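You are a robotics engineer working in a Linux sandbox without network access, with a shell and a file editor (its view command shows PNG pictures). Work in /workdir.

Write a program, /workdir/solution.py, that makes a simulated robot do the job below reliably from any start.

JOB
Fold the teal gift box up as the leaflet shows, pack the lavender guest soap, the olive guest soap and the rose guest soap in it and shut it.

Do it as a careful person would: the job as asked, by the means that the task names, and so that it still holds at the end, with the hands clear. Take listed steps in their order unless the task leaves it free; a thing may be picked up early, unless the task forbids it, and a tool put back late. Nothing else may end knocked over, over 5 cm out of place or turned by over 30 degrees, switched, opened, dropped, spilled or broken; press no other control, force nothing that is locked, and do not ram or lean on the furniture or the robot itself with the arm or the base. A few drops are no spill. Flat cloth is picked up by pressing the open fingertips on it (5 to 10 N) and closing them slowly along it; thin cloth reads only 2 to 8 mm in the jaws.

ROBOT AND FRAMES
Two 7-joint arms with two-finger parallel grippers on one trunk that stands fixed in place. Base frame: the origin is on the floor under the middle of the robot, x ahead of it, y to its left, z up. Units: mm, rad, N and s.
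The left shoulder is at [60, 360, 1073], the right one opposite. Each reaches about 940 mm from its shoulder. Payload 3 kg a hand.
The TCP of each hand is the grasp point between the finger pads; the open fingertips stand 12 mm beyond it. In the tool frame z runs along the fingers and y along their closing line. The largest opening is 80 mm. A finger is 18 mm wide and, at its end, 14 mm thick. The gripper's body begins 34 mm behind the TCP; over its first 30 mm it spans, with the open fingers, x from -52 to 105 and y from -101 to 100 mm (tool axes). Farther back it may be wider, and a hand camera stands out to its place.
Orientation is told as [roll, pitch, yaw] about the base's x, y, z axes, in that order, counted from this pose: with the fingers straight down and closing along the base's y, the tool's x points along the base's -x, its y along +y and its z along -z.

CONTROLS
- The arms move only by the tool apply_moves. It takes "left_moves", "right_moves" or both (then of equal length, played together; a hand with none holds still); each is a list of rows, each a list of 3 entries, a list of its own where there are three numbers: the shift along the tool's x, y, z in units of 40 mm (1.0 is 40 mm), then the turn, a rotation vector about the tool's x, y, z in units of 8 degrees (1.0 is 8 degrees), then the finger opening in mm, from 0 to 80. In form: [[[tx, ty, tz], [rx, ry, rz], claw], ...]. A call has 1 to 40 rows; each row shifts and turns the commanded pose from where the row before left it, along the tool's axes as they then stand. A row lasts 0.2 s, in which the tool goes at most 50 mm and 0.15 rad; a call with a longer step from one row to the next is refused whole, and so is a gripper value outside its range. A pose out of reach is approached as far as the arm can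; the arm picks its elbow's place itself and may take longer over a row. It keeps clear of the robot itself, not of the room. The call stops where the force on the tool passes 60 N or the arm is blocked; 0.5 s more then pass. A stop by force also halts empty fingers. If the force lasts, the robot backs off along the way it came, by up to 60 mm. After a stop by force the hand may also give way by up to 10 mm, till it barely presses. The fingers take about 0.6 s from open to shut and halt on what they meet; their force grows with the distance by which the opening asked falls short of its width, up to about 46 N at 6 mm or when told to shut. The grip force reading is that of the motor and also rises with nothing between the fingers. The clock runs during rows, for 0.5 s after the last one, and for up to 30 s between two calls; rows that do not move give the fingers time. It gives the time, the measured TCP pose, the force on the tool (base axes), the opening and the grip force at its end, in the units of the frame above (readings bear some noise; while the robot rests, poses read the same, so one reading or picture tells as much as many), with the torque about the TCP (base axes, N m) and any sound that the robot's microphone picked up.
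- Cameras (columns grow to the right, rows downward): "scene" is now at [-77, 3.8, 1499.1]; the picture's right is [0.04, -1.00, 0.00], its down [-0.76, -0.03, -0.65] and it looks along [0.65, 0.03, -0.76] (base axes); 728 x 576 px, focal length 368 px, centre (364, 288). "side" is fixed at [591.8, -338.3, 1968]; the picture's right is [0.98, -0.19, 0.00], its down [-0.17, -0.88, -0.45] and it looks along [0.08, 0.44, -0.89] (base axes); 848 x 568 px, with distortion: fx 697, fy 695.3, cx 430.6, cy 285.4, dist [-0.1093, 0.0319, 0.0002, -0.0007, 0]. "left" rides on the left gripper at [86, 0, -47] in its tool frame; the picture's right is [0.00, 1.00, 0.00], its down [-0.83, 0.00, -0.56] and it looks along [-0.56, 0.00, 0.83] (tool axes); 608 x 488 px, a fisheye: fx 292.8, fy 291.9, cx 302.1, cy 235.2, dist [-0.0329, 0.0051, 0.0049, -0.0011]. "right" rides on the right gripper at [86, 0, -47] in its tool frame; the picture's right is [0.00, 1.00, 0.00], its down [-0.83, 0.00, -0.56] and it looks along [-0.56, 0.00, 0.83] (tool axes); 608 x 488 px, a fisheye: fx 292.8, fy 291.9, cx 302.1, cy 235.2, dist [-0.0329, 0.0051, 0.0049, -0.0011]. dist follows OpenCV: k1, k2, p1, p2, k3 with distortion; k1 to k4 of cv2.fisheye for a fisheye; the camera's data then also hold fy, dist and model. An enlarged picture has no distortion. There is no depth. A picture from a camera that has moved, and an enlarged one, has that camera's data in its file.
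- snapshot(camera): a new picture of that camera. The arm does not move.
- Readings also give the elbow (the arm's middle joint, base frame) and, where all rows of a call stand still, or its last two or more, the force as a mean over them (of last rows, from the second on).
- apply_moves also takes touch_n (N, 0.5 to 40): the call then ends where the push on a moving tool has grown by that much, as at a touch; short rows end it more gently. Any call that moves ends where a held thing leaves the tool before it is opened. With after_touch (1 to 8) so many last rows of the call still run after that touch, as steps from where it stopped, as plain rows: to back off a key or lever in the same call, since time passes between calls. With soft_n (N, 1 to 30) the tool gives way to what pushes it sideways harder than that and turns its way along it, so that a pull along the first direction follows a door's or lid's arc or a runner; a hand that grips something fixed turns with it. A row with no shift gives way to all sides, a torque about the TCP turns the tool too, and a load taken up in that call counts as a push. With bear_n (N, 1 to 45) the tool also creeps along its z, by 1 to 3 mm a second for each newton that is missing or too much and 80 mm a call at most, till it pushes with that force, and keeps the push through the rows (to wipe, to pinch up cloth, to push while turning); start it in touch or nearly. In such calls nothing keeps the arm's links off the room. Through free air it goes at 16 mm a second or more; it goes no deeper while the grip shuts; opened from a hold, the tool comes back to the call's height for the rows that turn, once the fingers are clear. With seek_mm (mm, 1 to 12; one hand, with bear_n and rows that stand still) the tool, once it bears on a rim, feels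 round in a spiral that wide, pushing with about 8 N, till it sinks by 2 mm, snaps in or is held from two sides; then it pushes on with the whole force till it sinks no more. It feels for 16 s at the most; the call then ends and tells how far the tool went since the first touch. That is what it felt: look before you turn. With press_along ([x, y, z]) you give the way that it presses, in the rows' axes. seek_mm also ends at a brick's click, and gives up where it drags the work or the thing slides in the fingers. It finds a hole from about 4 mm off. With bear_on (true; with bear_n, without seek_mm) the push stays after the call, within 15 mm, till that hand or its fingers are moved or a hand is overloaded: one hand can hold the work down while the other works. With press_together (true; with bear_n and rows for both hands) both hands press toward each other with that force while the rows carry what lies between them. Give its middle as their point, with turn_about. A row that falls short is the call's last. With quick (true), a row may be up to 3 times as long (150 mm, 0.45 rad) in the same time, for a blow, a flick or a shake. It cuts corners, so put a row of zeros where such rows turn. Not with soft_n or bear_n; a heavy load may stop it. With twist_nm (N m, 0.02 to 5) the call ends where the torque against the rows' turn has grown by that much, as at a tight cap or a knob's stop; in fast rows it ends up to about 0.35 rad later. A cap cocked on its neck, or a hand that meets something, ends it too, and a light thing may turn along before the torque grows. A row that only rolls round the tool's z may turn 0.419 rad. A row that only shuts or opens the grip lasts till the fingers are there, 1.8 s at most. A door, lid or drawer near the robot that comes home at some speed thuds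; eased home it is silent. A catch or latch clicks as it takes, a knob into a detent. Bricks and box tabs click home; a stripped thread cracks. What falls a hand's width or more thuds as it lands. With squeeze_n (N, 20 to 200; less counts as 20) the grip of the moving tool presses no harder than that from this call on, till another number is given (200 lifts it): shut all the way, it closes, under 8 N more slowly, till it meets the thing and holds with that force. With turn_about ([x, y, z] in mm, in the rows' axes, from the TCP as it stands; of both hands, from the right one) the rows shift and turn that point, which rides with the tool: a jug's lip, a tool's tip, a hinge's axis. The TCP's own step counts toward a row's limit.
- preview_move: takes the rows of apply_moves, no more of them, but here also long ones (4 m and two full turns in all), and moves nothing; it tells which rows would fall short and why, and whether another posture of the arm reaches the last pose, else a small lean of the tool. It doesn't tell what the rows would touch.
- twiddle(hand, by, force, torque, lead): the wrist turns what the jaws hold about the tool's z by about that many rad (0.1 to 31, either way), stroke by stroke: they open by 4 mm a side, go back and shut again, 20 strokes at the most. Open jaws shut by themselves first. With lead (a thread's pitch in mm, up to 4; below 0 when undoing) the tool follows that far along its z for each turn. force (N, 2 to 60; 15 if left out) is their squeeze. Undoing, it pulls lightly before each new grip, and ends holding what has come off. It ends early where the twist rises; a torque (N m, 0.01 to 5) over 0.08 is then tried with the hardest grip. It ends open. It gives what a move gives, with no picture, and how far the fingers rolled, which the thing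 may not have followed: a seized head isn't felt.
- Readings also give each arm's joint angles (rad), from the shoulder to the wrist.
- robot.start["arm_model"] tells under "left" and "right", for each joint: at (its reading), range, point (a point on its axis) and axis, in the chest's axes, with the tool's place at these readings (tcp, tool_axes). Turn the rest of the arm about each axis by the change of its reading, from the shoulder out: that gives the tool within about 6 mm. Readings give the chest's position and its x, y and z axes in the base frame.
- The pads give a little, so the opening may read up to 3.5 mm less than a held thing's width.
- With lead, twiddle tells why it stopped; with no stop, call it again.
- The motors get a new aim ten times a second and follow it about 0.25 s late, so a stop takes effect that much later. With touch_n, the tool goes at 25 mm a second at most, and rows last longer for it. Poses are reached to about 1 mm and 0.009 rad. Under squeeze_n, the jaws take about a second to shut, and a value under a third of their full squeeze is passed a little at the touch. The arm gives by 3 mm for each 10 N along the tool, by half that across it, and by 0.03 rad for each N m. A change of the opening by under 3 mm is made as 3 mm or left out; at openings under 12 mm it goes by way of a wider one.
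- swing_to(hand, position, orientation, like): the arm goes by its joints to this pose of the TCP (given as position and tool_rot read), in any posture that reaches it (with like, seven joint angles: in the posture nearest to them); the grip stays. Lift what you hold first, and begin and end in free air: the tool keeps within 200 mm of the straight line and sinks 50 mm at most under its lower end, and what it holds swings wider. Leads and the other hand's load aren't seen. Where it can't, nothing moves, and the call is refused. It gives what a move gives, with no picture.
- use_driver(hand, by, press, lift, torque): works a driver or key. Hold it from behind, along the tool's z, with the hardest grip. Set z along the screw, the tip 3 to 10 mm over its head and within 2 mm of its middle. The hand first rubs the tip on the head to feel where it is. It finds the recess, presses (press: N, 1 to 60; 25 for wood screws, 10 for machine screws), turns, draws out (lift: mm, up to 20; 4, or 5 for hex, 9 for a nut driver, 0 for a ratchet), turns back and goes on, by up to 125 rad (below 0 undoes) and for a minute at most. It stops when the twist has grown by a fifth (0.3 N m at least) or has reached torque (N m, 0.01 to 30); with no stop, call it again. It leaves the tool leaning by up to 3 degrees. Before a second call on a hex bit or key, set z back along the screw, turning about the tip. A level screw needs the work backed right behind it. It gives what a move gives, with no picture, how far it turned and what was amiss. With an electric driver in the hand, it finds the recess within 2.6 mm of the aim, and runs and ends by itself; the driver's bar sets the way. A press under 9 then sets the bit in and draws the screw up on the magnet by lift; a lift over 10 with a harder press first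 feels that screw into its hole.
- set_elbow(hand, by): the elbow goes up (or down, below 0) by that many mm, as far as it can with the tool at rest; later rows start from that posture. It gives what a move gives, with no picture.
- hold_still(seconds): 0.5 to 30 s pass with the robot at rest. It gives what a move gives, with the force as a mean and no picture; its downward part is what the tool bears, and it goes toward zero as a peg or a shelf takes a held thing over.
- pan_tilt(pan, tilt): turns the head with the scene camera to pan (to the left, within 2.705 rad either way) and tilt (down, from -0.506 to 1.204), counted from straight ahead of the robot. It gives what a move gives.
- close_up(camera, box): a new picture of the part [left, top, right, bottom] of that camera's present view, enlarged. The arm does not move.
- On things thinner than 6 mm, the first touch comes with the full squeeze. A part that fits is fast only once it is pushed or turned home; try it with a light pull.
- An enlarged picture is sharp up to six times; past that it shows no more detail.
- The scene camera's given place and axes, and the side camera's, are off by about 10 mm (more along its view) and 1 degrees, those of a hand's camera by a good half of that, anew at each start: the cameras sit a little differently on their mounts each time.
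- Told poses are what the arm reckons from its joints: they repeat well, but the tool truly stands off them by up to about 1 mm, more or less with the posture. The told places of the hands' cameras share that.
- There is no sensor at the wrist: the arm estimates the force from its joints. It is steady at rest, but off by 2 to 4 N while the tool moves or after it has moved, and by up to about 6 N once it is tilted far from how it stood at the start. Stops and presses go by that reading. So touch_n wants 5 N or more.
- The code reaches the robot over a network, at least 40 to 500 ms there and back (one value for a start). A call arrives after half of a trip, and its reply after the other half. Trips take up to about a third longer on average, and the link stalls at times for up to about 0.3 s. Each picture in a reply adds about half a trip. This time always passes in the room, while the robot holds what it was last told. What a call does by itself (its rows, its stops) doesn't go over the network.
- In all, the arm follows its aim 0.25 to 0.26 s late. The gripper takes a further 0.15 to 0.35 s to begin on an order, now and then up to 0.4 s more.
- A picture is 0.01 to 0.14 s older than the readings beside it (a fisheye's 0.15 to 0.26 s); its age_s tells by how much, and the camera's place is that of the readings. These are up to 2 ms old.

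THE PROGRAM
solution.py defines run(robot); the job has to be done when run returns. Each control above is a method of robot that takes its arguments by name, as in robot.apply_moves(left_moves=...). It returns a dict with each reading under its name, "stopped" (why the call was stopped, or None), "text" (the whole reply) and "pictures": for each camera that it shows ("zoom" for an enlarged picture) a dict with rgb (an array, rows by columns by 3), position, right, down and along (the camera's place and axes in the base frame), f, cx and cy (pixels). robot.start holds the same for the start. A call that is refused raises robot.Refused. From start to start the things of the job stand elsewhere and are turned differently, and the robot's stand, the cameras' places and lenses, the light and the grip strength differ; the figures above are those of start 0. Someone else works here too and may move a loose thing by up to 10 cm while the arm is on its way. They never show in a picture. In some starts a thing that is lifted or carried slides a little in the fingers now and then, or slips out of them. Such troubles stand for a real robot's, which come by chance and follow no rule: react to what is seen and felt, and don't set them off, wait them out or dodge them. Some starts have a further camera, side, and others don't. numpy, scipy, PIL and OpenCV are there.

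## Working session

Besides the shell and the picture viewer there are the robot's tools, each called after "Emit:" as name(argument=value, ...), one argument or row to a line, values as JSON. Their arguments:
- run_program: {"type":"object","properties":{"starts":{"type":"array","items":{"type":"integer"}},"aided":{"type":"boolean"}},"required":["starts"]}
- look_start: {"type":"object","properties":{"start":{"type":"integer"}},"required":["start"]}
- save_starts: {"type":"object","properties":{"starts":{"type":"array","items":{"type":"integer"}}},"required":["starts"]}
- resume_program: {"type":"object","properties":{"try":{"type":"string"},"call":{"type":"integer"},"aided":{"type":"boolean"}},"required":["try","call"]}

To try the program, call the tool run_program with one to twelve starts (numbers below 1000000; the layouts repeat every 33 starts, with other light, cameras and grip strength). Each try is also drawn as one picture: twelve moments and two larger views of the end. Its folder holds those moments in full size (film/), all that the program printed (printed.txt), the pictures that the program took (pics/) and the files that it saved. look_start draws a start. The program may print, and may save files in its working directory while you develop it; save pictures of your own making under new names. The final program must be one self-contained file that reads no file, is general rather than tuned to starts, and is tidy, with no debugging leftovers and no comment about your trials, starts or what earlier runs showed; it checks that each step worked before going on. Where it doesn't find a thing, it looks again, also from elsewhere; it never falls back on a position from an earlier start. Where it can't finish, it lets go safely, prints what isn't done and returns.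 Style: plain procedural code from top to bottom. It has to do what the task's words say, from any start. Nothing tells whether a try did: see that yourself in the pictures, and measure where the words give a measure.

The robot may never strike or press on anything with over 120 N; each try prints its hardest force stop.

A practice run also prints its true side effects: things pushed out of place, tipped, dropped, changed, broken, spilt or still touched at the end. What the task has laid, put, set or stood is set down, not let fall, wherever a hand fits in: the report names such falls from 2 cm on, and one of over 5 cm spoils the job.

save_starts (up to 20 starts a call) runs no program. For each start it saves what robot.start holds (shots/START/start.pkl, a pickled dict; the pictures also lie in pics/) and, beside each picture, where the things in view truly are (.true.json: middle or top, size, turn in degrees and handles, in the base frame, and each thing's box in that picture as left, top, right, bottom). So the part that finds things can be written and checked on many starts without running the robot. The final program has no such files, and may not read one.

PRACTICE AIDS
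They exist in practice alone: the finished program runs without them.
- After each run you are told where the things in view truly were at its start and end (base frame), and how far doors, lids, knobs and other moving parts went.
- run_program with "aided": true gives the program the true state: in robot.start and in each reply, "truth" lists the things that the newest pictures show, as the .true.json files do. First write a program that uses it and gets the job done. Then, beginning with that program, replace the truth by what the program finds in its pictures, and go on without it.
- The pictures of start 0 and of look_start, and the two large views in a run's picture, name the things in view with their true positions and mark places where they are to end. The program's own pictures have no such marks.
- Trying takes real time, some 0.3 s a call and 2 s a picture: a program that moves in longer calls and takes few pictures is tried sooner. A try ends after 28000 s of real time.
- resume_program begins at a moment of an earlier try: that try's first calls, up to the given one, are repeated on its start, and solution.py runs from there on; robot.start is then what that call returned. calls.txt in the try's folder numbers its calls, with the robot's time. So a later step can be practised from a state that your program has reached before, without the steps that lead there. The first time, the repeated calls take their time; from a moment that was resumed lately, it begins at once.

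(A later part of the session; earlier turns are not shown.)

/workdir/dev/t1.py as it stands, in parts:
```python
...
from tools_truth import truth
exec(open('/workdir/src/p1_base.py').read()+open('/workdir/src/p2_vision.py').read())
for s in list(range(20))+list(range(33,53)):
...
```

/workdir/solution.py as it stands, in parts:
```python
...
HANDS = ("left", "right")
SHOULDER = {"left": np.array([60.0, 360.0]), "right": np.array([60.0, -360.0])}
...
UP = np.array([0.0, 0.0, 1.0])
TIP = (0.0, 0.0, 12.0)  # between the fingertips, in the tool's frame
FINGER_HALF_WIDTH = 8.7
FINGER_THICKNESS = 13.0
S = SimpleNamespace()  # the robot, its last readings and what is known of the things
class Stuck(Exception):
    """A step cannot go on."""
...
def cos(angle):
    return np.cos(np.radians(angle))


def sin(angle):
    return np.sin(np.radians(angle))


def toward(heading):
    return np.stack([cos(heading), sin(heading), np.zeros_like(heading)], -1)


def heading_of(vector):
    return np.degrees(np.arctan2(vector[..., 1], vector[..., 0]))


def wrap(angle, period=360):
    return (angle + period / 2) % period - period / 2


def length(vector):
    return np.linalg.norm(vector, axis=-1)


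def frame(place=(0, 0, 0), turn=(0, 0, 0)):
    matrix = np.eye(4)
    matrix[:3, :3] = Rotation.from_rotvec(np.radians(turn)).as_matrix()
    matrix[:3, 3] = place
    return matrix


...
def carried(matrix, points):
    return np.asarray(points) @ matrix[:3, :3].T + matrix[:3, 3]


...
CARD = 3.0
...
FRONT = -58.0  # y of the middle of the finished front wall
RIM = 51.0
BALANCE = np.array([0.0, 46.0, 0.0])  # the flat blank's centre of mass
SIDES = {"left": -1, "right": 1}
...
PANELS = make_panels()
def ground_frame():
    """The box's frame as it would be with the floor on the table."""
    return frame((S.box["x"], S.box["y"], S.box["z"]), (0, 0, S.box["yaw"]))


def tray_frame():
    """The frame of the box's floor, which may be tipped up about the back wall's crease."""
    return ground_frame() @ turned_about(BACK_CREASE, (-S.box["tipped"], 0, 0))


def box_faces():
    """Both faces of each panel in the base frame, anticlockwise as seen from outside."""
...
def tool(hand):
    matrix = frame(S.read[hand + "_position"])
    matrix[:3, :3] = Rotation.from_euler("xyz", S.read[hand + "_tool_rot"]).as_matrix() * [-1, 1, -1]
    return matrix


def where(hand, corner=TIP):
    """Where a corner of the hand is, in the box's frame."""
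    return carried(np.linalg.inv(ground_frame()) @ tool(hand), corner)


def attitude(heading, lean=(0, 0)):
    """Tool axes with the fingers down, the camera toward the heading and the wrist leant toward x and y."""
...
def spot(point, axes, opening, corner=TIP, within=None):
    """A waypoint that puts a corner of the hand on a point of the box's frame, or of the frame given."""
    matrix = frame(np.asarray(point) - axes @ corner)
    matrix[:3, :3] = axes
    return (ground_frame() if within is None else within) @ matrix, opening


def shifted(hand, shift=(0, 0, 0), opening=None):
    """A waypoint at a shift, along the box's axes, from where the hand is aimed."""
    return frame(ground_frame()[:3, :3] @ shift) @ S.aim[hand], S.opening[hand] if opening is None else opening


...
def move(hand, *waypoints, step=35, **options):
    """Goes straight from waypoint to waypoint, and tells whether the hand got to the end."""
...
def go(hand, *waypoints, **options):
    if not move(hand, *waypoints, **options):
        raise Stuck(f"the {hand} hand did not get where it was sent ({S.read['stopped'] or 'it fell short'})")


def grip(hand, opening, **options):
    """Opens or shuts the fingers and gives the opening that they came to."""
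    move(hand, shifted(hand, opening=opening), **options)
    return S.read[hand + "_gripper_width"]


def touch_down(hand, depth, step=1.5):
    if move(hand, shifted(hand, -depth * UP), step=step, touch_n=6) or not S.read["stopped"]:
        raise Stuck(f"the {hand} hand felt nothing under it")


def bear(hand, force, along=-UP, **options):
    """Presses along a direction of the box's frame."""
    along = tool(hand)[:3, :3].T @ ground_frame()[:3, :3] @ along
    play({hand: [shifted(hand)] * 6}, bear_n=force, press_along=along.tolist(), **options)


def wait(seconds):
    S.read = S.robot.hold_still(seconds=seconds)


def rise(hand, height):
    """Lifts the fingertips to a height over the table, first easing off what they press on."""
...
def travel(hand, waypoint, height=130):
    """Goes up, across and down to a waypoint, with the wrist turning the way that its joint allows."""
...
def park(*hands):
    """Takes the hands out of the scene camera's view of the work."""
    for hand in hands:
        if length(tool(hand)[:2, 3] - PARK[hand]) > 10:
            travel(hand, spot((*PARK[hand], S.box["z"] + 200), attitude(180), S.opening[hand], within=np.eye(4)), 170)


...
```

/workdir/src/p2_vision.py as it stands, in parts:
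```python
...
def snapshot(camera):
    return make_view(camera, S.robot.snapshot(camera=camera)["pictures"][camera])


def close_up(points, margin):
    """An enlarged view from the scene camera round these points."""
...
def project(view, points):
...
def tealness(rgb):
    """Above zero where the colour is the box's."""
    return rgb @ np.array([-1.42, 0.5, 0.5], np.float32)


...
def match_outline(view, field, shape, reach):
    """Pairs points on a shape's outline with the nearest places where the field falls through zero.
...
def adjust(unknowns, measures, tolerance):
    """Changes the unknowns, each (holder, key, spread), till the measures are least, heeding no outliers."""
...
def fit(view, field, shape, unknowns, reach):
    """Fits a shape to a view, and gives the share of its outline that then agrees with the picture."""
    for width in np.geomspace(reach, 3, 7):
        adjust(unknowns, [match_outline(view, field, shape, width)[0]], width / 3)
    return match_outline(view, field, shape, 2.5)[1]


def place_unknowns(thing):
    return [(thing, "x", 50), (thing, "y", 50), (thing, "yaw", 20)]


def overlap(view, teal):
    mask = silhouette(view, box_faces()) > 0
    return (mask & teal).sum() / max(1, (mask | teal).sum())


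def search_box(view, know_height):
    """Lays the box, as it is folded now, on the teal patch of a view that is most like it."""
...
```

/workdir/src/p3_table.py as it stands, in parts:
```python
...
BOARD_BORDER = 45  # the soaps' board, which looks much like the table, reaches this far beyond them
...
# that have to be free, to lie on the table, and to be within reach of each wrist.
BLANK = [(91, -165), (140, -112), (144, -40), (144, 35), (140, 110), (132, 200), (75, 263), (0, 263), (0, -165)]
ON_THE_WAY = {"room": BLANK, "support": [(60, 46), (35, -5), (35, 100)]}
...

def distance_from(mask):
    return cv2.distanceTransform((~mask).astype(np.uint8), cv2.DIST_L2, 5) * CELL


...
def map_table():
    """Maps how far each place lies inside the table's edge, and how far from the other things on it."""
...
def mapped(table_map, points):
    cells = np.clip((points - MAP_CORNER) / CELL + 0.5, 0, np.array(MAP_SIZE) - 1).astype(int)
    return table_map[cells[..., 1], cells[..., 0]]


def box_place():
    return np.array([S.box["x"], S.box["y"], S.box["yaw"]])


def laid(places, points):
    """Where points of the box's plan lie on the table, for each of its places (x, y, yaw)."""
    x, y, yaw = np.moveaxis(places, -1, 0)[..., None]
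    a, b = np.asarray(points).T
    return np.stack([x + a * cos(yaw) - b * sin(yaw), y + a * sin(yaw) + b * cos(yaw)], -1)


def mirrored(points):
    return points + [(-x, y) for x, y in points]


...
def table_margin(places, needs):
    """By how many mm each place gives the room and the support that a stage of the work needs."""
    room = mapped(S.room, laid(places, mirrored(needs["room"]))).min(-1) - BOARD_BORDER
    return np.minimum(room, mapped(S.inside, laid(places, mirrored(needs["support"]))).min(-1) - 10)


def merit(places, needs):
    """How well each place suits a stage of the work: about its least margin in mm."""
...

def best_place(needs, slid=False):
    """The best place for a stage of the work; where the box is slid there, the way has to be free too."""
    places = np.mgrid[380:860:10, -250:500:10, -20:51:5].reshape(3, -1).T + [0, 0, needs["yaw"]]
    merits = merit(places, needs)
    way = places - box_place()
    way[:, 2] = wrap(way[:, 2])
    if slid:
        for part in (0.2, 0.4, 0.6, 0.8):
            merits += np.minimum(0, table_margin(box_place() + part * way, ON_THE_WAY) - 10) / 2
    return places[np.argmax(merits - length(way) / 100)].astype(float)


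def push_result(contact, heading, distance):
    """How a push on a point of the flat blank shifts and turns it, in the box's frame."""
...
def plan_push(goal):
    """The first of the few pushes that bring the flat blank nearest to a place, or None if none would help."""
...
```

View /workdir/pics/a.png

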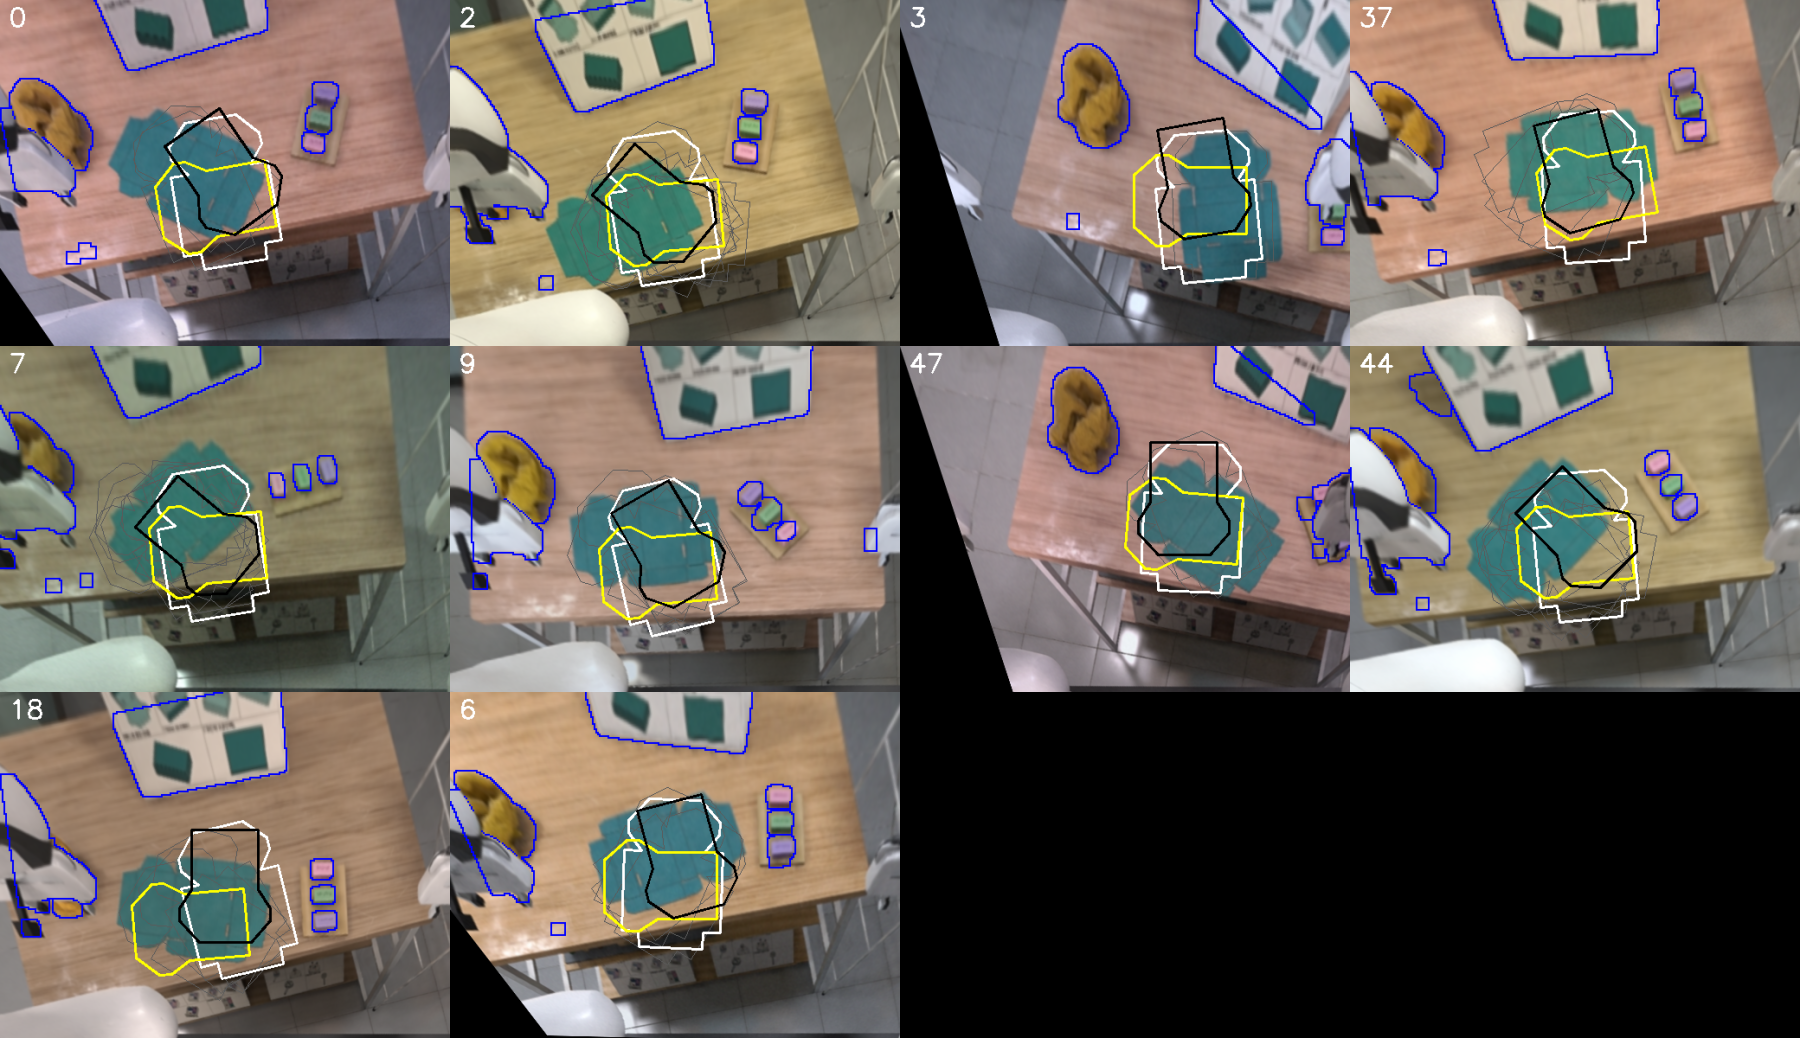

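```bash
cd /workdir && python - <<'E'
s=open('src/p3_table.py').read()
a=s.index('BLANK = ['); b=s.index('def distance_from')
s=s[:a]+'''BLANK = [(91, -165), (140, -112), (144, -40), (144, 35), (140, 110), (132, 200), (75, 263), (0, 263), (0, -165),
         (50, -80), (50, 0), (50, 90), (50, 180)]
ON_THE_WAY = {"room": BLANK, "support": [(60, 46), (35, -5), (35, 100)]}
FOR_WALLS = {"yaw": -90, "room": BLANK + [(180, -90), (180, 0), (180, 90), (70, -200)],
             "support": [(50, -38), (96, 0), (96, 220)],
             "left": [(-50, 98), (-165, 90), (-60, -58)], "right": [(65, 0), (150, 90), (60, -185)]}
TRAY = [(96, -62), (0, -62), (96, 30), (0, 30), (96, 110), (0, 150), (132, 200), (75, 263), (0, 263)]
FOR_WINGS = {"yaw": 90, "room": TRAY + [(170, 182), (60, 300)], "support": [(96, -30), (85, 215)],
             "left": [(0, 70), (150, 182), (40, 143)], "right": [(-108, 195), (-150, 182), (-60, 290)]}
FOR_LID = {"yaw": 0, "room": TRAY + [(40, -110), (0, 300)], "support": [(70, -62), (70, 200)],
           "left": [(45, 0), (-45, 0), (0, 330)], "right": [(45, 0), (-45, 0), (0, -200)]}


'''+s[b:]
s=s.replace('''def best_place(needs, slid=False):
    """The best place for a stage of the work; where the box is slid there, the way has to be free too."""''','''def best_place(needs):
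    """The best place for a stage of the work, with a free way to it."""''')
s=s.replace('''    if slid:
        for part in (0.2, 0.4, 0.6, 0.8):
            merits += np.minimum(0, table_margin(box_place() + part * way, ON_THE_WAY) - 10) / 2
''','''    for part in (0.2, 0.4, 0.6, 0.8):
        room = mapped(S.room, laid(box_place() + part * way, mirrored(TRAY))).min(-1)
        merits += np.minimum(0, room - BOARD_BORDER - 10)
''')
open('src/p3_table.py','w').write(s)
E
cat > src/p4_look.py <<'E'
# ---------------------------------------------------------------- finding the box

def mount_unknowns(camera):
    return [(S.mount[camera], k, 10 if k < 3 else 1) for k in range(6)]


def fit_box(view, unknowns, reach):
    return fit(view, tealness(view.rgb), box_faces, unknowns, reach)


def box_close_up():
    return close_up(np.vstack(box_faces()), 60)


def view_from_above(hand, point, aside=0, turn=0, height=185):
    """A view of a point on the table from the hand's camera."""
    out = point[:2] - SHOULDER[hand]
    heading = heading_of(out) + 180
    out = out + (85 * toward(heading + turn) + aside * toward(heading + 90))[:2]
    place = SHOULDER[hand] + out * np.clip(length(out), 330, 740) / length(out)
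    travel(hand, spot((*place, S.box["z"] + height), attitude(heading + turn), 80, within=np.eye(4)))
    return snapshot(hand)


def views_of_the_table():
    """One view after another, for as long as something is not found."""
    S.scene = snapshot("scene")
    yield S.scene
    for hand in HANDS:
        yield view_from_above(hand, SHOULDER[hand] * [1, 0.6] + [550, 0], height=300)
        park(hand)


def read_creases(view, panels):
    """Finds how far these panels are folded."""
    teal = tealness(view.rgb) > 0
    for name in panels:
        expected, scores = S.box[name], {}
        for S.box[name] in range(0, 140, 8):
            scores[S.box[name]] = overlap(view, teal) - abs(S.box[name] - expected) / 20000
        S.box[name] = max(scores, key=scores.get)
    return fit_box(view, place_unknowns(S.box) + [(S.box, name, 3) for name in panels], 10)


def look(*panels):
    """Finds where the box is now, and how far these panels are folded."""
    park(*HANDS)
    view = box_close_up()
    fit_box(view, place_unknowns(S.box), 30)
    if read_creases(view, panels) > 0.6:
        return
    for view in views_of_the_table():
        if search_box(view, True):
            park(*HANDS)
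            view = box_close_up()
            fit_box(view, place_unknowns(S.box), 30)
            if read_creases(view, panels) > 0.5:
                return
    raise Stuck("the box is not to be seen as it should be")


def align_scene_camera():
    """Corrects the scene camera's place so that it shows the box where the left hand's camera did."""
    park(*HANDS)
    view = box_close_up()
    fit_box(view, mount_unknowns("scene")[3:], 45)
    return fit_box(view, mount_unknowns("scene"), 10) > 0.6


def survey():
    """Finds the flat blank, feels the table's height, and uses the blank to correct the cameras' places."""
    S.mount = {camera: np.zeros(6) for camera in ("scene", *HANDS)}
    park(*HANDS)
    if not any(search_box(view, view.camera != "scene") for view in views_of_the_table()):
        raise Stuck("the flat box is nowhere to be seen")
    park(*HANDS)
    first_view = box_close_up()
    fit_box(first_view, place_unknowns(S.box) + [(S.box, "z", 50)], 15)
    middle = carried(ground_frame(), BALANCE)
    travel("left", spot(middle + 70 * UP, attitude(180), 0, within=np.eye(4)))
    touch_down("left", 120, step=4)
    rise("left", where("left")[2] + 8)
    touch_down("left", 30, step=1)
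    S.box["z"] += where("left")[2] - CARD - 0.6

    views = [view_from_above("left", middle, aside, turn) for aside, turn in ((100, 50), (-100, 50), (0, -110))]
    fit_box(views[2], place_unknowns(S.box), 45)
    for width in np.geomspace(25, 3, 8):
        matches = [match_outline(view, tealness(view.rgb), box_faces, width) for view in views]
        adjust(place_unknowns(S.box) + mount_unknowns("left"), [misses for misses, _ in matches], width / 3)
    if min(share for _, share in matches) < 0.5 or not align_scene_camera() or fit_box(first_view, [], 8) < 0.6:
        raise Stuck("the views of the flat box do not agree")
    map_table()


E
cat > src/p5_walls.py <<'E'
# ---------------------------------------------------------------- folding the walls

def push_blank(contact, inward, heading, distance):
    """Pushes the flat blank along the table by its edge."""
    facing = 125 - S.box["yaw"]
    axes = attitude(facing + wrap(inward - facing, 180))
    tip = np.append(contact, 0.5) - FINGER_HALF_WIDTH * toward(inward)
    travel("left", spot(tip - 14 * toward(inward) + 8 * UP, axes, 0), 100)
    move("left", shifted("left", -9 * UP), step=1.5, touch_n=6)
    if where("left")[2] > 2.7:
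        raise Stuck("the fingers came down on something")
    path = []
    for part in np.linspace(0, 1, 9):
        x, y, turn = push_result(contact, heading, part * distance)
        path.append(spot(tip, axes, 0, within=ground_frame() @ frame((x, y, 0), turn * UP)))
    move("left", *path, step=14)
    S.box["x"], S.box["y"] = laid(box_place(), [(x, y)])[0]
    S.box["yaw"] += turn
    move("left", shifted("left", -8 * toward(inward)))


def place_blank():
    """Pushes the blank to where both hands can work on it, and corrects the cameras' places there."""
    goal = best_place(FOR_WALLS)
    good = min(25, merit(goal, FOR_WALLS) - 6)
    for _ in range(16):
        push = plan_push(goal) if merit(box_place(), FOR_WALLS) < good else None
        if push is None:
            break
        push_blank(*push)
        look()
    if merit(box_place(), FOR_WALLS) < good - 25:
        raise Stuck("the flat box is not where both hands reach it")
    middle = carried(ground_frame(), BALANCE)
    if (fit_box(view_from_above("left", middle), place_unknowns(S.box), 10) < 0.5 or not align_scene_camera()
            or fit_box(view_from_above("right", middle), mount_unknowns("right"), 30) < 0.5):
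        raise Stuck("the views of the flat box do not agree")


def side_of(hand):
    """The sign of the box's x on this hand's side."""
    return SIDES[hand] if sin(S.box["yaw"]) < 0 else -SIDES[hand]


def other(hand):
    return HANDS[1 - HANDS.index(hand)]


def outward(hand, lean, turn=0):
    """The attitude in which the two hands fit side by side: the camera and the wrist to the outside."""
    return attitude(90 - 90 * side_of(hand) + turn, (side_of(hand) * lean, 0))


def press_on(hand, point, axes, opening, force, corner=TIP):
    travel(hand, spot(point + 9 * UP, axes, opening, corner))
    touch_down(hand, 16)
    bear(hand, force, bear_on=True)


def hold_down(hand, x, y, lean, opening, force=25):
    """Presses the card to the table, x from the middle on the hand's own side."""
    press_on(hand, (side_of(hand) * x, y, CARD), outward(hand, lean), opening, force)


def leading_corner(axes, out, opening=0):
    """The edge of the fingertips that leads when they move against the direction out."""
    across = -np.round(axes.T @ out)[:2] * [FINGER_HALF_WIDTH, FINGER_THICKNESS + opening / 2]
    return (*across, TIP[2])


def lift_edge(hand, edge, out, heading, arc, force):
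    """Presses the fingertips against a flat panel's edge and takes it along an arc of (inward, upward) steps."""
    axes = attitude(heading)
    corner = leading_corner(axes, out)
    travel(hand, spot(edge + 6 * out + 7 * UP, axes, 0, corner))
    if move(hand, shifted(hand, -11 * UP), step=1, touch_n=5):
        move(hand, spot(edge + 6 * out + 0.3 * UP, axes, 0, corner))
    if where(hand, corner)[2] > 2.7:
        raise Stuck("the fingers came down on something")
    bear(hand, force, -out)
    if abs((where(hand, corner) - edge) @ out) > 6:
        raise Stuck("the fingers did not find the card's edge")
    move(hand, *[shifted(hand, upward * UP - inward * out) for inward, upward in arc], step=4)
    move(hand, shifted(hand, (arc[-1][0] + 16) * out), step=12)


def fold_panel(hand, crease, out, width, headings, lean, angle, seconds):
    """Lifts a flat panel by its edge, then gets the fingertips under it and pushes it over."""
    out = toward(out)
    lift_edge(hand, crease + width * out, out, headings[0],
              [(width * (1 - cos(a)), width * sin(a)) for a in range(3, 46, 3)], 12)

    def behind(along, height, part):
        axes = attitude(headings[1], (side_of(hand) * lean * min(1, part), 0))
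        return spot(crease + along * out + max(2.5, height) * UP, axes, 0, leading_corner(axes, out))

    path = []
    for a in range(10, angle + 1, 5):
        radius = np.interp(a, [70, 90, 110], [width, width - 8, width - 12])
        path.append(behind(radius * cos(a) + 1.5 * sin(a) - np.interp(a, [0, 70, 130, 170], [3, 0, 0, 6]),
                           radius * sin(a) + 1.5 * (1 - cos(a)) - np.interp(a, [70, 90], [8, 0]), a / 90))
    go(hand, behind(width + 16, 30, 0), behind(width + 8, 0, 0))
    move(hand, *path, step=5, touch_n=14)
    wait(seconds)
    rise(hand, 100)


def fold_side(hand):
    hold_down(other(hand), 50, 0, 12, 50, 22)
    out = 90 - 90 * side_of(hand)
    fold_panel(hand, (side_of(hand) * 96.5, 0, 0), out, 48, (270, out), 12, 130, 6)
    S.box[f"{hand} side"] = 77
    look(f"{hand} side")
    if S.box[f"{hand} side"] < 60:
        raise Stuck("the side did not stay up")


def fold_ear(hand, end, angle):
    """Straddles the side with open fingers and draws the ear at its front (-1) or back (1) end in."""
    side = side_of(hand)

    def at(a, opening, shift=(0, 0, 0)):
        axes = outward(hand, np.interp(a, [110, 140], [12, 5]), -side * end * np.interp(a, [10, 60], [28, 8]))
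        radius = np.interp(a, [90, 91, 120, 170], [46, 28.6, 28.6, 60])
        off = np.interp(a, [130, 160], [1.5, 4.5])
        point = np.array([side * (100 - radius * sin(a) + off * cos(a)), end * (58.2 + radius * cos(a) + off * sin(a)), 0])
        point -= axes @ [FINGER_HALF_WIDTH * (1 if a > 90 else -1), opening / 2 * np.sign(axes[1, 1] * end), 0]
        point[2] = np.interp(a, [30, 60, 120, 150], [14, 17, 17, 11])
        return spot(point + shift, axes, opening)

    travel(hand, at(-10, 80, (side * 12, 0, 48)), 100)
    go(hand, at(-10, 80), step=8, touch_n=10)
    move(hand, *[at(a, 80) for a in range(0, 61, 10)], step=5, touch_n=12)
    grip(hand, 40)
    move(hand, *[at(a, 40) for a in range(90, angle + 1, 10)], step=5, touch_n=12)
    if end > 0:
        wait(5)
    move(hand, *[at(a, 40) for a in range(angle, 109, -10)], step=5)
    rise(hand, 100)


def fold_ears(hand):
    hold_down(other(hand), 22, 0, 12, 40, 18)
    fold_ear(hand, 1, 150)
    fold_ear(hand, -1, 130)
    S.box.update({f"{hand} front ear": 77, f"{hand} back ear": 92})
    look(f"{hand} side", f"{hand} front ear", f"{hand} back ear")


def roll_front():
    """Folds the front wall up and the inner wall over it, and presses the tabs home."""
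    hold_down("left", 8, 98, 10, 80)
    out = toward(270)
    lift_edge("right", np.array([53, -165, 0]), out, 0,
              [(101 - 48 * cos(a) - 53 * cos(3 * a), 48 * sin(a) + 53 * sin(3 * a)) for a in range(1, 29)], 7)
    axes = outward("right", 10)

    def at(y, z, opening):
        return spot((66, y, z), axes, opening, leading_corner(axes, out, opening))

    go("right", at(-178, 6, 0), step=15)
    move("right", at(-160, 6, 0), at(-140, 25, 0), at(-110, 55, 0), at(-85, 75, 0), step=5, touch_n=15)
    move("right", at(-104, 75, 0))
    grip("right", 38)
    move("right", *[at(y, z, 38) for y, z in ((-60, 84), (-40, 82), (-25, 70), (-20, 52))], step=5, touch_n=15)
    go("right", at(-20, 14, 38), step=5, touch_n=25)
    rise("left", 100)
    for opening, y in ((28, -53), (18, -55), (12, -57), (0, FRONT)):
        move("right", *[spot((66, y, 14), axes, opening)] * 4)
    press_on("left", (-40, FRONT, RIM + 2), outward("left", 5), 0, 25)
    grip("right", 30)
    rise("right", 100)
    S.box.update({name: 90 for name in PANELS if name.endswith(("side", "ear", "top", "inner wall", "front wall"))})
    look("front wall")


E
cat > src/tail.py <<'E'


import sys as _sys, time as _time, pickle as _pickle, traceback as _tb
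np.set_printoptions(suppress=True,precision=1,linewidth=200)
ABBR={"left side":"LS","right side":"RS","left front ear":"LFE","right front ear":"RFE","left back ear":"LBE","right back ear":"RBE","front wall":"FW","wall top":"WT","inner wall":"IW","back wall":"BW","lid":"LID","left lid wing":"LW","right lid wing":"RW","lid flap":"FL"}
TR={}; SHOWN={}
def log(*a):
    with open('log.txt','a') as f: print(*a,file=f)
class Spy:
    def __init__(s,r): s.r=r; s.start=r.start; s.Refused=r.Refused; s.n=0; s.t=0
    def __getattr__(s,name):
        def call(**kw):
            fs=[f.name for f in _tb.extract_stack()][:-1]; fs=fs[len(fs)-fs[::-1].index('run'):]
            r=getattr(s.r,name)(**kw); s.n+=1; s.t=r.get('clock',s.t)
            for t in r.get('truth') or []: TR[t['name'].replace('teal gift box','box')]=t
            now={a:round(TR['box '+k]['now']) for k,a in ABBR.items() if 'box '+k in TR}
            for k,t in TR.items():
                if k=='box' or 'soap' in k: now[k[:4]]=(*[round(v) for v in t['centre']],round(t['yaw']),round(t.get('tilt',0)))
            ch=[k for k in now if k not in SHOWN or np.abs(np.subtract(now[k],SHOWN[k])).max()>1]; SHOWN.update({k:now[k] for k in ch})
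            o=[f'{s.n} t{s.t:.0f}','/'.join(f for f in fs if f not in('play','move','go','<genexpr>','<listcomp>','attempt','stage','_run'))[-40:]]
            if 'left_position' in r and hasattr(S,'box'):
                S.read=r
                for h in HANDS:
                    if h+'_moves' in kw: o+=[h[0].upper(),where(h),'F',np.round(ground_frame()[:3,:3].T@r[h+'_ft_force']).astype(int),f"g{r[h+'_gripper_width']:.1f}"]
            if r.get('stopped'): o+=['STOP:'+str(r['stopped'])[:28]]
            if r.get('heard'): o+=['HEARD',r['heard']]
            if 'joints allow' in r['text'] or 'clear of' in r['text']: o+=['SHORT']
            log(*o,*[f'{k}={now[k]}'.replace(' ','') for k in ch]); return r
        return call
def cmp(tag):
    if 'box' not in TR: return log('##',tag,S.robot.n,box_place(),' '.join(f"{a}={S.box[k.replace('lid ','')]:.0f}" for k,a in ABBR.items()))
    T=TR['box']; c=carried(tray_frame(),[0,0,1.5])
    log('##',tag,S.robot.n,f't{S.robot.t:.0f}',np.round(box_place()),'err',np.array([*(c-T['centre']),wrap(S.box['yaw']-T['yaw'])]),' '.join(f"{a}={S.box[k.replace('lid ','')]:.0f}/{TR['box '+k]['now']:.0f}" for k,a in ABBR.items() if 'box '+k in TR and (k.replace('lid ','') in tag or abs(S.box[k.replace('lid ','')]-TR['box '+k]['now'])>8)))
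_rc=read_creases
def read_creases(view,panels):
    q=_rc(view,panels); cmp(f'look {q:.2f} '+','.join(panels))
    im=view.rgb.astype(np.uint8); _pickle.dump((SimpleNamespace(**{**vars(view),'rgb':im}),dict(S.box),S.mount,TR),open(f'look{S.robot.n:03d}.pkl','wb'))
    for f in box_faces(): cv2.polylines(im,[np.round(project(view,f)).astype(np.int32)],True,(255,255,0))
    cv2.imwrite(f'look{S.robot.n:03d}.jpg',im[...,::-1]); return q
def keep(): _pickle.dump({k:v for k,v in vars(S).items() if k not in('robot','read')},open(f'state{S.robot.n:03d}.pkl','wb'))
E
cat > src/m1.py <<'E'
def run(robot):
    S.robot, S.read, S.clicks = Spy(robot), robot.start, 0
    S.box=dict.fromkeys([*PANELS,'x','y','yaw','tipped'],0.0); S.box['z']=min(tool(h)[2,3] for h in HANDS)-240
    S.aim={h:tool(h) for h in HANDS}; S.opening={h:80 for h in HANDS}
    for h in HANDS:
        out=tool(h)[:2,3]-SHOULDER[h]; go(h,shifted(h,(*(out*(290/length(out)-1)),0)))
    try:
        survey(); cmp('survey'); keep(); log('## goal',best_place(FOR_WALLS))
        place_blank(); cmp('placed'); keep(); log('## merit',merit(box_place(),FOR_WALLS),*S.mount.values()); park(*HANDS); keep()
    except Stuck as e: log('## STUCK',e)
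E
python - <<'E'
s=open('/workdir/src/p2_vision.py').read()
s=s.replace('''    for width in np.geomspace(reach, 3, 7):
        adjust(unknowns, [match_outline(view, field, shape, width)[0]], width / 3)''','''    for width in np.geomspace(reach, 3, 7):
        adjust(unknowns, [match_outline(view, field, shape, width)[0]], width / 3)''')
s=open('/workdir/src/p4_look.py').read()
s=s.replace('''    if min(share for _, share in matches) < 0.5 or not align_scene_camera() or fit_box(first_view, [], 8) < 0.6:
''','''    if (min(share for _, share in matches) < 0.5 or not align_scene_camera()
            or match_outline(first_view, tealness(first_view.rgb), box_faces, 8)[1] < 0.6):
''')
open('/workdir/src/p4_look.py','w').write(s)
E
cat src/p*.py src/tail.py src/m1.py > solution.py; python -m pyflakes solution.py; python -c "import ast;ast.parse(open('solution.py').read())"
```

```text
python3.13: No module named pyflakes
```

Emit:
run_program(
  starts=[0,7,18,37],
  aided=true,
)

```text
start 0: the program ran to its end; ended at 127 s after 54 calls; force stops 0; side effects: none; picture: runs/032_start0/film.png
truly, at the start (base frame, mm): teal gift box middle [627.0, 318.0, 744.0], turned -25.0 degrees; lavender guest soap middle [842.0, -42.0, 763.0], turned 80.0 degrees; teal gift box inside top [628.0, 320.0, 746.0], turned -25.0 degrees; olive guest soap middle [772.0, -26.0, 763.0], turned 77.0 degrees; rose guest soap middle [702.0, -10.0, 763.0], turned 74.0 degrees; teal gift box left front ear middle [480.0, 291.0, 744.0], turned to -0.0 degrees (shut 90.0, open 0.0); teal gift box left side middle [518.0, 370.0, 744.0], turned to 0.0 degrees (shut 90.0, open 0.0); teal gift box front wall middle [590.0, 241.0, 744.0], turned to -0.0 degrees (shut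 90.0, open 0.0); teal gift box wall top middle [578.0, 216.0, 744.0], turned to -0.0 degrees (shut 90.0, open 0.0); teal gift box inner wall middle [567.0, 192.0, 744.0], turned to -0.0 degrees (shut 90.0, open 0.0); teal gift box left back ear middle [555.0, 447.0, 744.0], turned to 0.0 degrees (shut 90.0, open 0.0); teal gift box back wall middle [664.0, 396.0, 744.0], turned to -0.0 degrees (shut 90.0, open 0.0); teal gift box right front ear middle [698.0, 188.0, 744.0], turned to -0.0 degrees (shut 90.0, open 0.0); teal gift box right side middle [736.0, 267.0, 744.0], turned to 0.0 degrees (shut 90.0, open 0.0); teal gift box left lid wing middle [600.0, 518.0, 744.0], turned to 0.0 degrees (shut 90.0, open 0.0); teal gift box lid middle [698.0, 469.0, 744.0], turned to -0.0 degrees (shut 90.0, open 0.0)
truly, at the end (base frame, mm): teal gift box middle [544.0, 233.0, 744.0], turned -89.0 degrees; lavender guest soap middle [842.0, -42.0, 763.0], turned 80.0 degrees; teal gift box inside top [545.0, 233.0, 746.0], turned -89.0 degrees; olive guest soap middle [772.0, -26.0, 763.0], turned 77.0 degrees; rose guest soap middle [702.0, -10.0, 763.0], turned 74.0 degrees; teal gift box left front ear middle [453.0, 351.0, 744.0], turned to 0.0 degrees (shut 90.0, open 0.0); teal gift box left side middle [541.0, 354.0, 744.0], turned to 0.0 degrees (shut 90.0, open 0.0); teal gift box inner wall middle [404.0, 230.0, 744.0], turned to 0.0 degrees (shut 90.0, open 0.0); teal gift box wall top middle [430.0, 230.0, 744.0], turned to 0.0 degrees (shut 90.0, open 0.0); teal gift box front wall middle [458.0, 231.0, 744.0], turned to -0.0 degrees (shut 90.0, open 0.0); teal gift box left back ear middle [626.0, 355.0, 744.0], turned to 0.0 degrees (shut 90.0, open 0.0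); teal gift box back wall middle [629.0, 235.0, 744.0], turned to -0.0 degrees (shut 90.0, open 0.0); teal gift box left lid wing middle [710.0, 346.0, 744.0], turned to -0.0 degrees (shut 90.0, open 0.0)
truly, parts that move: teal gift box left front ear turns from 90 (shut) to 0 (open) degrees: -0 at the start, -0 to -0 on the way, 0 at the end; teal gift box left side turns from 90 (shut) to 0 (open) degrees: 0 at the start, 0 to 0 on the way, 0 at the end; teal gift box front wall turns from 90 (shut) to 0 (open) degrees: -0 at the start, -0 to -0 on the way, -0 at the end; teal gift box wall top turns from 90 (shut) to 0 (open) degrees: -0 at the start, -0 to -0 on the way, 0 at the end; teal gift box inner wall turns from 90 (shut) to 0 (open) degrees: -0 at the start, -0 to -0 on the way, 0 at the end; teal gift box left back ear turns from 90 (shut) to 0 (open) degrees: 0 at the start, 0 to 0 on the way, 0 at the end; teal gift box back wall turns from 90 (shut) to 0 (open) degrees: -0 at the start, -0 to -0 on the way, -0 at the end; teal gift box right front ear turns from 90 (shut) to 0 (open) degrees: -0 at the start, -0 to -0 on the way, 0 at the end

start 7: the program ran to its end; ended at 261 s after 118 calls; force stops 4, the hardest at 80 N; side effects: none; picture: runs/032_start7/film.png
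truly, at the start (base frame, mm): teal gift box middle [696.0, 344.0, 750.0], turned 43.0 degrees; lavender guest soap middle [761.0, -45.0, 769.0], turned 19.0 degrees; teal gift box inside top [695.0, 345.0, 751.0], turned 43.0 degrees; olive guest soap middle [741.0, 25.0, 769.0], turned 16.0 degrees; rose guest soap middle [721.0, 94.0, 769.0], turned 13.0 degrees; teal gift box left lid wing middle [501.0, 392.0, 750.0], turned to 0.0 degrees (shut 90.0, open 0.0); teal gift box lid middle [582.0, 465.0, 750.0], turned to -0.0 degrees (shut 90.0, open 0.0); teal gift box lid flap middle [530.0, 520.0, 750.0], turned to 0.0 degrees (shut 90.0, open 0.0); teal gift box back wall middle [637.0, 407.0, 750.0], turned to -0.0 degrees (shut 90.0, open 0.0); teal gift box left back ear middle [550.0, 323.0, 750.0], turned to 0.0 degrees (shut 90.0, open 0.0); teal gift box right lid wing middle [660.0, 542.0, 750.0], turned to 0.0 degrees (shut 90.0, open 0.0); teal gift box left side middle [609.0, 261.0, 750.0], turned to 0.0 degrees (shut 90.0, open 0.0); teal gift box right back ear middle [725.0, 489.0, 750.0], turned to 0.0 degrees (shut 90.0, open 0.0); teal gift box right side middle [784.0, 427.0, 750.0], turned to 0.0 degrees (shut 90.0, open 0.0); hand towel middle [710.0, -305.0, 1181.0], its own corners [[589.0, -321.0, 1053.0], [828.0, -304.0, 1055.0], [823.0, -281.0, 1063.0], [592.0, -309.0, 1064.0]], 6% lying open; teal gift box front wall middle [755.0, 282.0, 750.0], turned to -0.0 degrees (shut 90.0, open 0.0)
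truly, at the end (base frame, mm): teal gift box middle [517.0, 283.0, 750.0], turned -77.0 degrees; lavender guest soap middle [761.0, -45.0, 769.0], turned 19.0 degrees; teal gift box inside top [518.0, 283.0, 751.0], turned -77.0 degrees; olive guest soap middle [741.0, 25.0, 769.0], turned 16.0 degrees; rose guest soap middle [721.0, 94.0, 769.0], turned 13.0 degrees; teal gift box left front ear middle [405.0, 381.0, 750.0], turned to -0.0 degrees (shut 90.0, open 0.0); teal gift box left side middle [490.0, 401.0, 750.0], turned to -0.0 degrees (shut 90.0, open 0.0); teal gift box left back ear middle [574.0, 419.0, 750.0], turned to -0.0 degrees (shut 90.0, open 0.0); teal gift box wall top middle [406.0, 258.0, 750.0], turned to -0.0 degrees (shut 90.0, open 0.0); teal gift box inner wall middle [380.0, 252.0, 750.0], turned to -0.0 degrees (shut 90.0, open 0.0); teal gift box front wall middle [433.0, 264.0, 750.0], turned to -0.0 degrees (shut 90.0, open 0.0); teal gift box left lid wing middle [658.0, 426.0, 750.0], turned to 0.0 degrees (shut 90.0, open 0.0); teal gift box back wall middle [600.0, 301.0, 750.0], turned to -0.0 degrees (shut 90.0, open 0.0); hand towel middle [710.0, -305.0, 1181.0], its own corners [[589.0, -321.0, 1053.0], [828.0, -304.0, 1055.0], [823.0, -281.0, 1063.0], [592.0, -309.0, 1064.0]], 6% lying open; teal gift box right front ear middle [457.0, 146.0, 750.0], turned to 0.0 degrees (shut 90.0, open 0.0); teal gift box lid middle [679.0, 319.0, 750.0], turned to 0.0 degrees (shut 90.0, open 0.0)
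truly, parts that move: teal gift box left lid wing turns from 90 (shut) to 0 (open) degrees: 0 at the start, 0 to 0 on the way, 0 at the end; teal gift box lid turns from 90 (shut) to 0 (open) degrees: -0 at the start, -0 to -0 on the way, 0 at the end; teal gift box lid flap turns from 90 (shut) to 0 (open) degrees: 0 at the start, 0 to 0 on the way, -0 at the end; teal gift box back wall turns from 90 (shut) to 0 (open) degrees: -0 at the start, -0 to -0 on the way, -0 at the end; teal gift box left back ear turns from 90 (shut) to 0 (open) degrees: 0 at the start, 0 to 0 on the way, -0 at the end; teal gift box right lid wing turns from 90 (shut) to 0 (open) degrees: 0 at the start, 0 to 0 on the way, 0 at the end; teal gift box left side turns from 90 (shut) to 0 (open) degrees: 0 at the start, 0 to 0 on the way, -0 at the end; teal gift box right back ear turns from 90 (shut) to 0 (open) degrees: 0 at the start, 0 to 0 on the way, 0 at the end

start 18: the program ran to its end; ended at 242 s after 135 calls; force stops 9, the hardest at 107 N; side effects: none; picture: runs/032_start18/film.png
truly, at the start (base frame, mm): teal gift box middle [519.0, 292.0, 750.0], turned -7.0 degrees; lavender guest soap middle [468.0, -38.0, 769.0], turned -84.0 degrees; teal gift box inside top [520.0, 294.0, 751.0], turned -7.0 degrees; olive guest soap middle [540.0, -35.0, 769.0], turned -87.0 degrees; rose guest soap middle [612.0, -31.0, 769.0], turned -90.0 degrees; soap drying board middle [540.0, -35.0, 753.0], turned -87.0 degrees; teal gift box back wall middle [530.0, 378.0, 750.0], turned to -0.0 degrees (shut 90.0, open 0.0); teal gift box lid middle [540.0, 458.0, 750.0], turned to -0.0 degrees (shut 90.0, open 0.0); teal gift box right back ear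 middle [649.0, 362.0, 750.0], turned to 0.0 degrees (shut 90.0, open 0.0); teal gift box right lid wing middle [649.0, 447.0, 750.0], turned to 0.0 degrees (shut 90.0, open 0.0); teal gift box lid flap middle [549.0, 533.0, 750.0], turned to 0.0 degrees (shut 90.0, open 0.0); teal gift box right side middle [639.0, 278.0, 750.0], turned to 0.0 degrees (shut 90.0, open 0.0); teal gift box left lid wing middle [431.0, 474.0, 750.0], turned to 0.0 degrees (shut 90.0, open 0.0); teal gift box left back ear middle [410.0, 392.0, 750.0], turned to 0.0 degrees (shut 90.0, open 0.0); teal gift box left side middle [400.0, 307.0, 750.0], turned to 0.0 degrees (shut 90.0, open 0.0); teal gift box front wall middle [509.0, 207.0, 750.0], turned to -0.0 degrees (shut 90.0, open 0.0)
truly, at the end (base frame, mm): teal gift box middle [524.0, 268.0, 750.0], turned -85.0 degrees; lavender guest soap middle [468.0, -38.0, 769.0], turned -84.0 degrees; teal gift box inside top [526.0, 268.0, 751.0], turned -85.0 degrees; olive guest soap middle [540.0, -35.0, 769.0], turned -87.0 degrees; rose guest soap middle [612.0, -31.0, 769.0], turned -90.0 degrees; teal gift box left front ear middle [426.0, 380.0, 750.0], turned to 0.0 degrees (shut 90.0, open 0.0); teal gift box left side middle [513.0, 388.0, 750.0], turned to -0.0 degrees (shut 90.0, open 0.0); teal gift box inner wall middle [384.0, 255.0, 750.0], turned to -0.0 degrees (shut 90.0, open 0.0); teal gift box wall top middle [411.0, 258.0, 750.0], turned to -0.0 degrees (shut 90.0, open 0.0); teal gift box front wall middle [439.0, 260.0, 750.0], turned to 0.1 degrees (shut 90.0, open 0.0); teal gift box left back ear middle [597.0, 396.0, 750.0], turned to 0.1 degrees (shut 90.0, open 0.0); small yellow t-shirt middle [599.0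, 719.0, 778.0], its own corners (two of the hem, then the upper outer ends) [[551.0, 690.0, 750.0], [547.0, 754.0, 750.0], [557.0, 807.0, 749.0], [646.0, 713.0, 749.0]], the middle of its top edge [575.0, 766.0, 781.0], 21% lying open; soap drying board middle [540.0, -35.0, 753.0], turned -87.0 degrees; teal gift box back wall middle [609.0, 276.0, 750.0], turned to -0.0 degrees (shut 90.0, open 0.0); teal gift box left lid wing middle [682.0, 393.0, 750.0], turned to -0.0 degrees (shut 90.0, open 0.0); hand towel middle [693.0, -367.0, 1181.0], its own corners [[577.0, -400.0, 1053.0], [810.0, -348.0, 1055.0], [802.0, -326.0, 1063.0], [577.0, -389.0, 1064.0]], 6% lying open
truly, parts that move: teal gift box back wall turns from 90 (shut) to 0 (open) degrees: -0 at the start, -0 to -0 on the way, -0 at the end; teal gift box lid turns from 90 (shut) to 0 (open) degrees: -0 at the start, -0 to -0 on the way, 0 at the end; teal gift box right back ear turns from 90 (shut) to 0 (open) degrees: 0 at the start, 0 to 0.1 on the way, 0.1 at the end; teal gift box right lid wing turns from 90 (shut) to 0 (open) degrees: 0 at the start, 0 to 0 on the way, 0 at the end; teal gift box lid flap turns from 90 (shut) to 0 (open) degrees: 0 at the start, 0 to 0 on the way, 0 at the end; teal gift box right side turns from 90 (shut) to 0 (open) degrees: 0 at the start, 0 to 0 on the way, -0 at the end; teal gift box left lid wing turns from 90 (shut) to 0 (open) degrees: 0 at the start, 0 to 0 on the way, -0 at the end; teal gift box left back ear turns from 90 (shut) to 0 (open) degrees: 0 at the start, 0 to 0.1 on the way, 0.1 at the end

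start 37: the program ran to its end; ended at 153 s after 69 calls; force stops 0; side effects: none; picture: runs/032_start37/film.png
truly, at the start (base frame, mm): teal gift box middle [683.0, 279.0, 736.0], turned -175.0 degrees; lavender guest soap middle [886.0, -60.0, 755.0], turned 107.0 degrees; teal gift box inside top [683.0, 277.0, 738.0], turned -175.0 degrees; olive guest soap middle [816.0, -77.0, 755.0], turned 104.0 degrees; rose guest soap middle [746.0, -95.0, 755.0], turned 101.0 degrees; hand towel middle [776.0, -370.0, 1168.0], its own corners [[658.0, -398.0, 1040.0], [893.0, -356.0, 1041.0], [886.0, -334.0, 1050.0], [659.0, -386.0, 1051.0]], 6% lying open; teal gift box right side middle [563.0, 268.0, 736.0], turned to 0.0 degrees (shut 90.0, open 0.0); teal gift box right back ear middle [571.0, 183.0, 736.0], turned to 0.0 degrees (shut 90.0, open 0.0); teal gift box right front ear middle [555.0, 355.0, 736.0], turned to -0.0 degrees (shut 90.0, open 0.0); teal gift box right lid wing middle [589.0, 100.0, 736.0], turned to 0.0 degrees (shut 90.0, open 0.0); teal gift box back wall middle [691.0, 193.0, 736.0], turned to -0.0 degrees (shut 90.0, open 0.0); teal gift box front wall middle [675.0, 364.0, 736.0], turned to -0.0 degrees (shut 90.0, open 0.0); teal gift box wall top middle [673.0, 391.0, 736.0], turned to -0.0 degrees (shut 90.0, open 0.0); teal gift box inner wall middle [670.0, 418.0, 736.0], turned to -0.0 degrees (shut 90.0, open 0.0); soap drying board middle [816.0, -77.0, 740.0], turned 104.0 degrees; teal gift box lid middle [698.0, 113.0, 736.0], turned to -0.0 degrees (shut 90.0, open 0.0)
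truly, at the end (base frame, mm): teal gift box middle [591.0, 194.0, 736.0], turned -92.0 degrees; lavender guest soap middle [886.0, -60.0, 755.0], turned 107.0 degrees; teal gift box inside top [592.0, 194.0, 738.0], turned -92.0 degrees; olive guest soap middle [816.0, -77.0, 755.0], turned 104.0 degrees; rose guest soap middle [746.0, -95.0, 755.0], turned 101.0 degrees; teal gift box left front ear middle [507.0, 318.0, 736.0], turned to 0.0 degrees (shut 90.0, open 0.0); teal gift box left side middle [595.0, 315.0, 736.0], turned to -0.0 degrees (shut 90.0, open 0.0); teal gift box inner wall middle [451.0, 199.0, 736.0], turned to -0.0 degrees (shut 90.0, open 0.0); teal gift box wall top middle [477.0, 198.0, 736.0], turned to -0.1 degrees (shut 90.0, open 0.0); teal gift box front wall middle [505.0, 197.0, 736.0], turned to -0.0 degrees (shut 90.0, open 0.0); teal gift box left back ear middle [680.0, 312.0, 736.0], turned to 0.0 degrees (shut 90.0, open 0.0); teal gift box right front ear middle [499.0, 77.0, 736.0], turned to -0.0 degrees (shut 90.0, open 0.0)
truly, parts that move: teal gift box right side turns from 90 (shut) to 0 (open) degrees: 0 at the start, 0 to 0 on the way, 0 at the end; teal gift box right back ear turns from 90 (shut) to 0 (open) degrees: 0 at the start, 0 to 0 on the way, 0 at the end; teal gift box right front ear turns from 90 (shut) to 0 (open) degrees: -0 at the start, -0 to -0 on the way, -0 at the end; teal gift box right lid wing turns from 90 (shut) to 0 (open) degrees: 0 at the start, 0 to 0 on the way, 0 at the end; teal gift box back wall turns from 90 (shut) to 0 (open) degrees: -0 at the start, -0 to -0 on the way, 0 at the end; teal gift box front wall turns from 90 (shut) to 0 (open) degrees: -0 at the start, -0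 to -0 on the way, -0 at the end; teal gift box wall top turns from 90 (shut) to 0 (open) degrees: -0 at the start, -0.1 to -0 on the way, -0.1 at the end; teal gift box inner wall turns from 90 (shut) to 0 (open) degrees: -0 at the start, -0 to -0 on the way, -0 at the end
```

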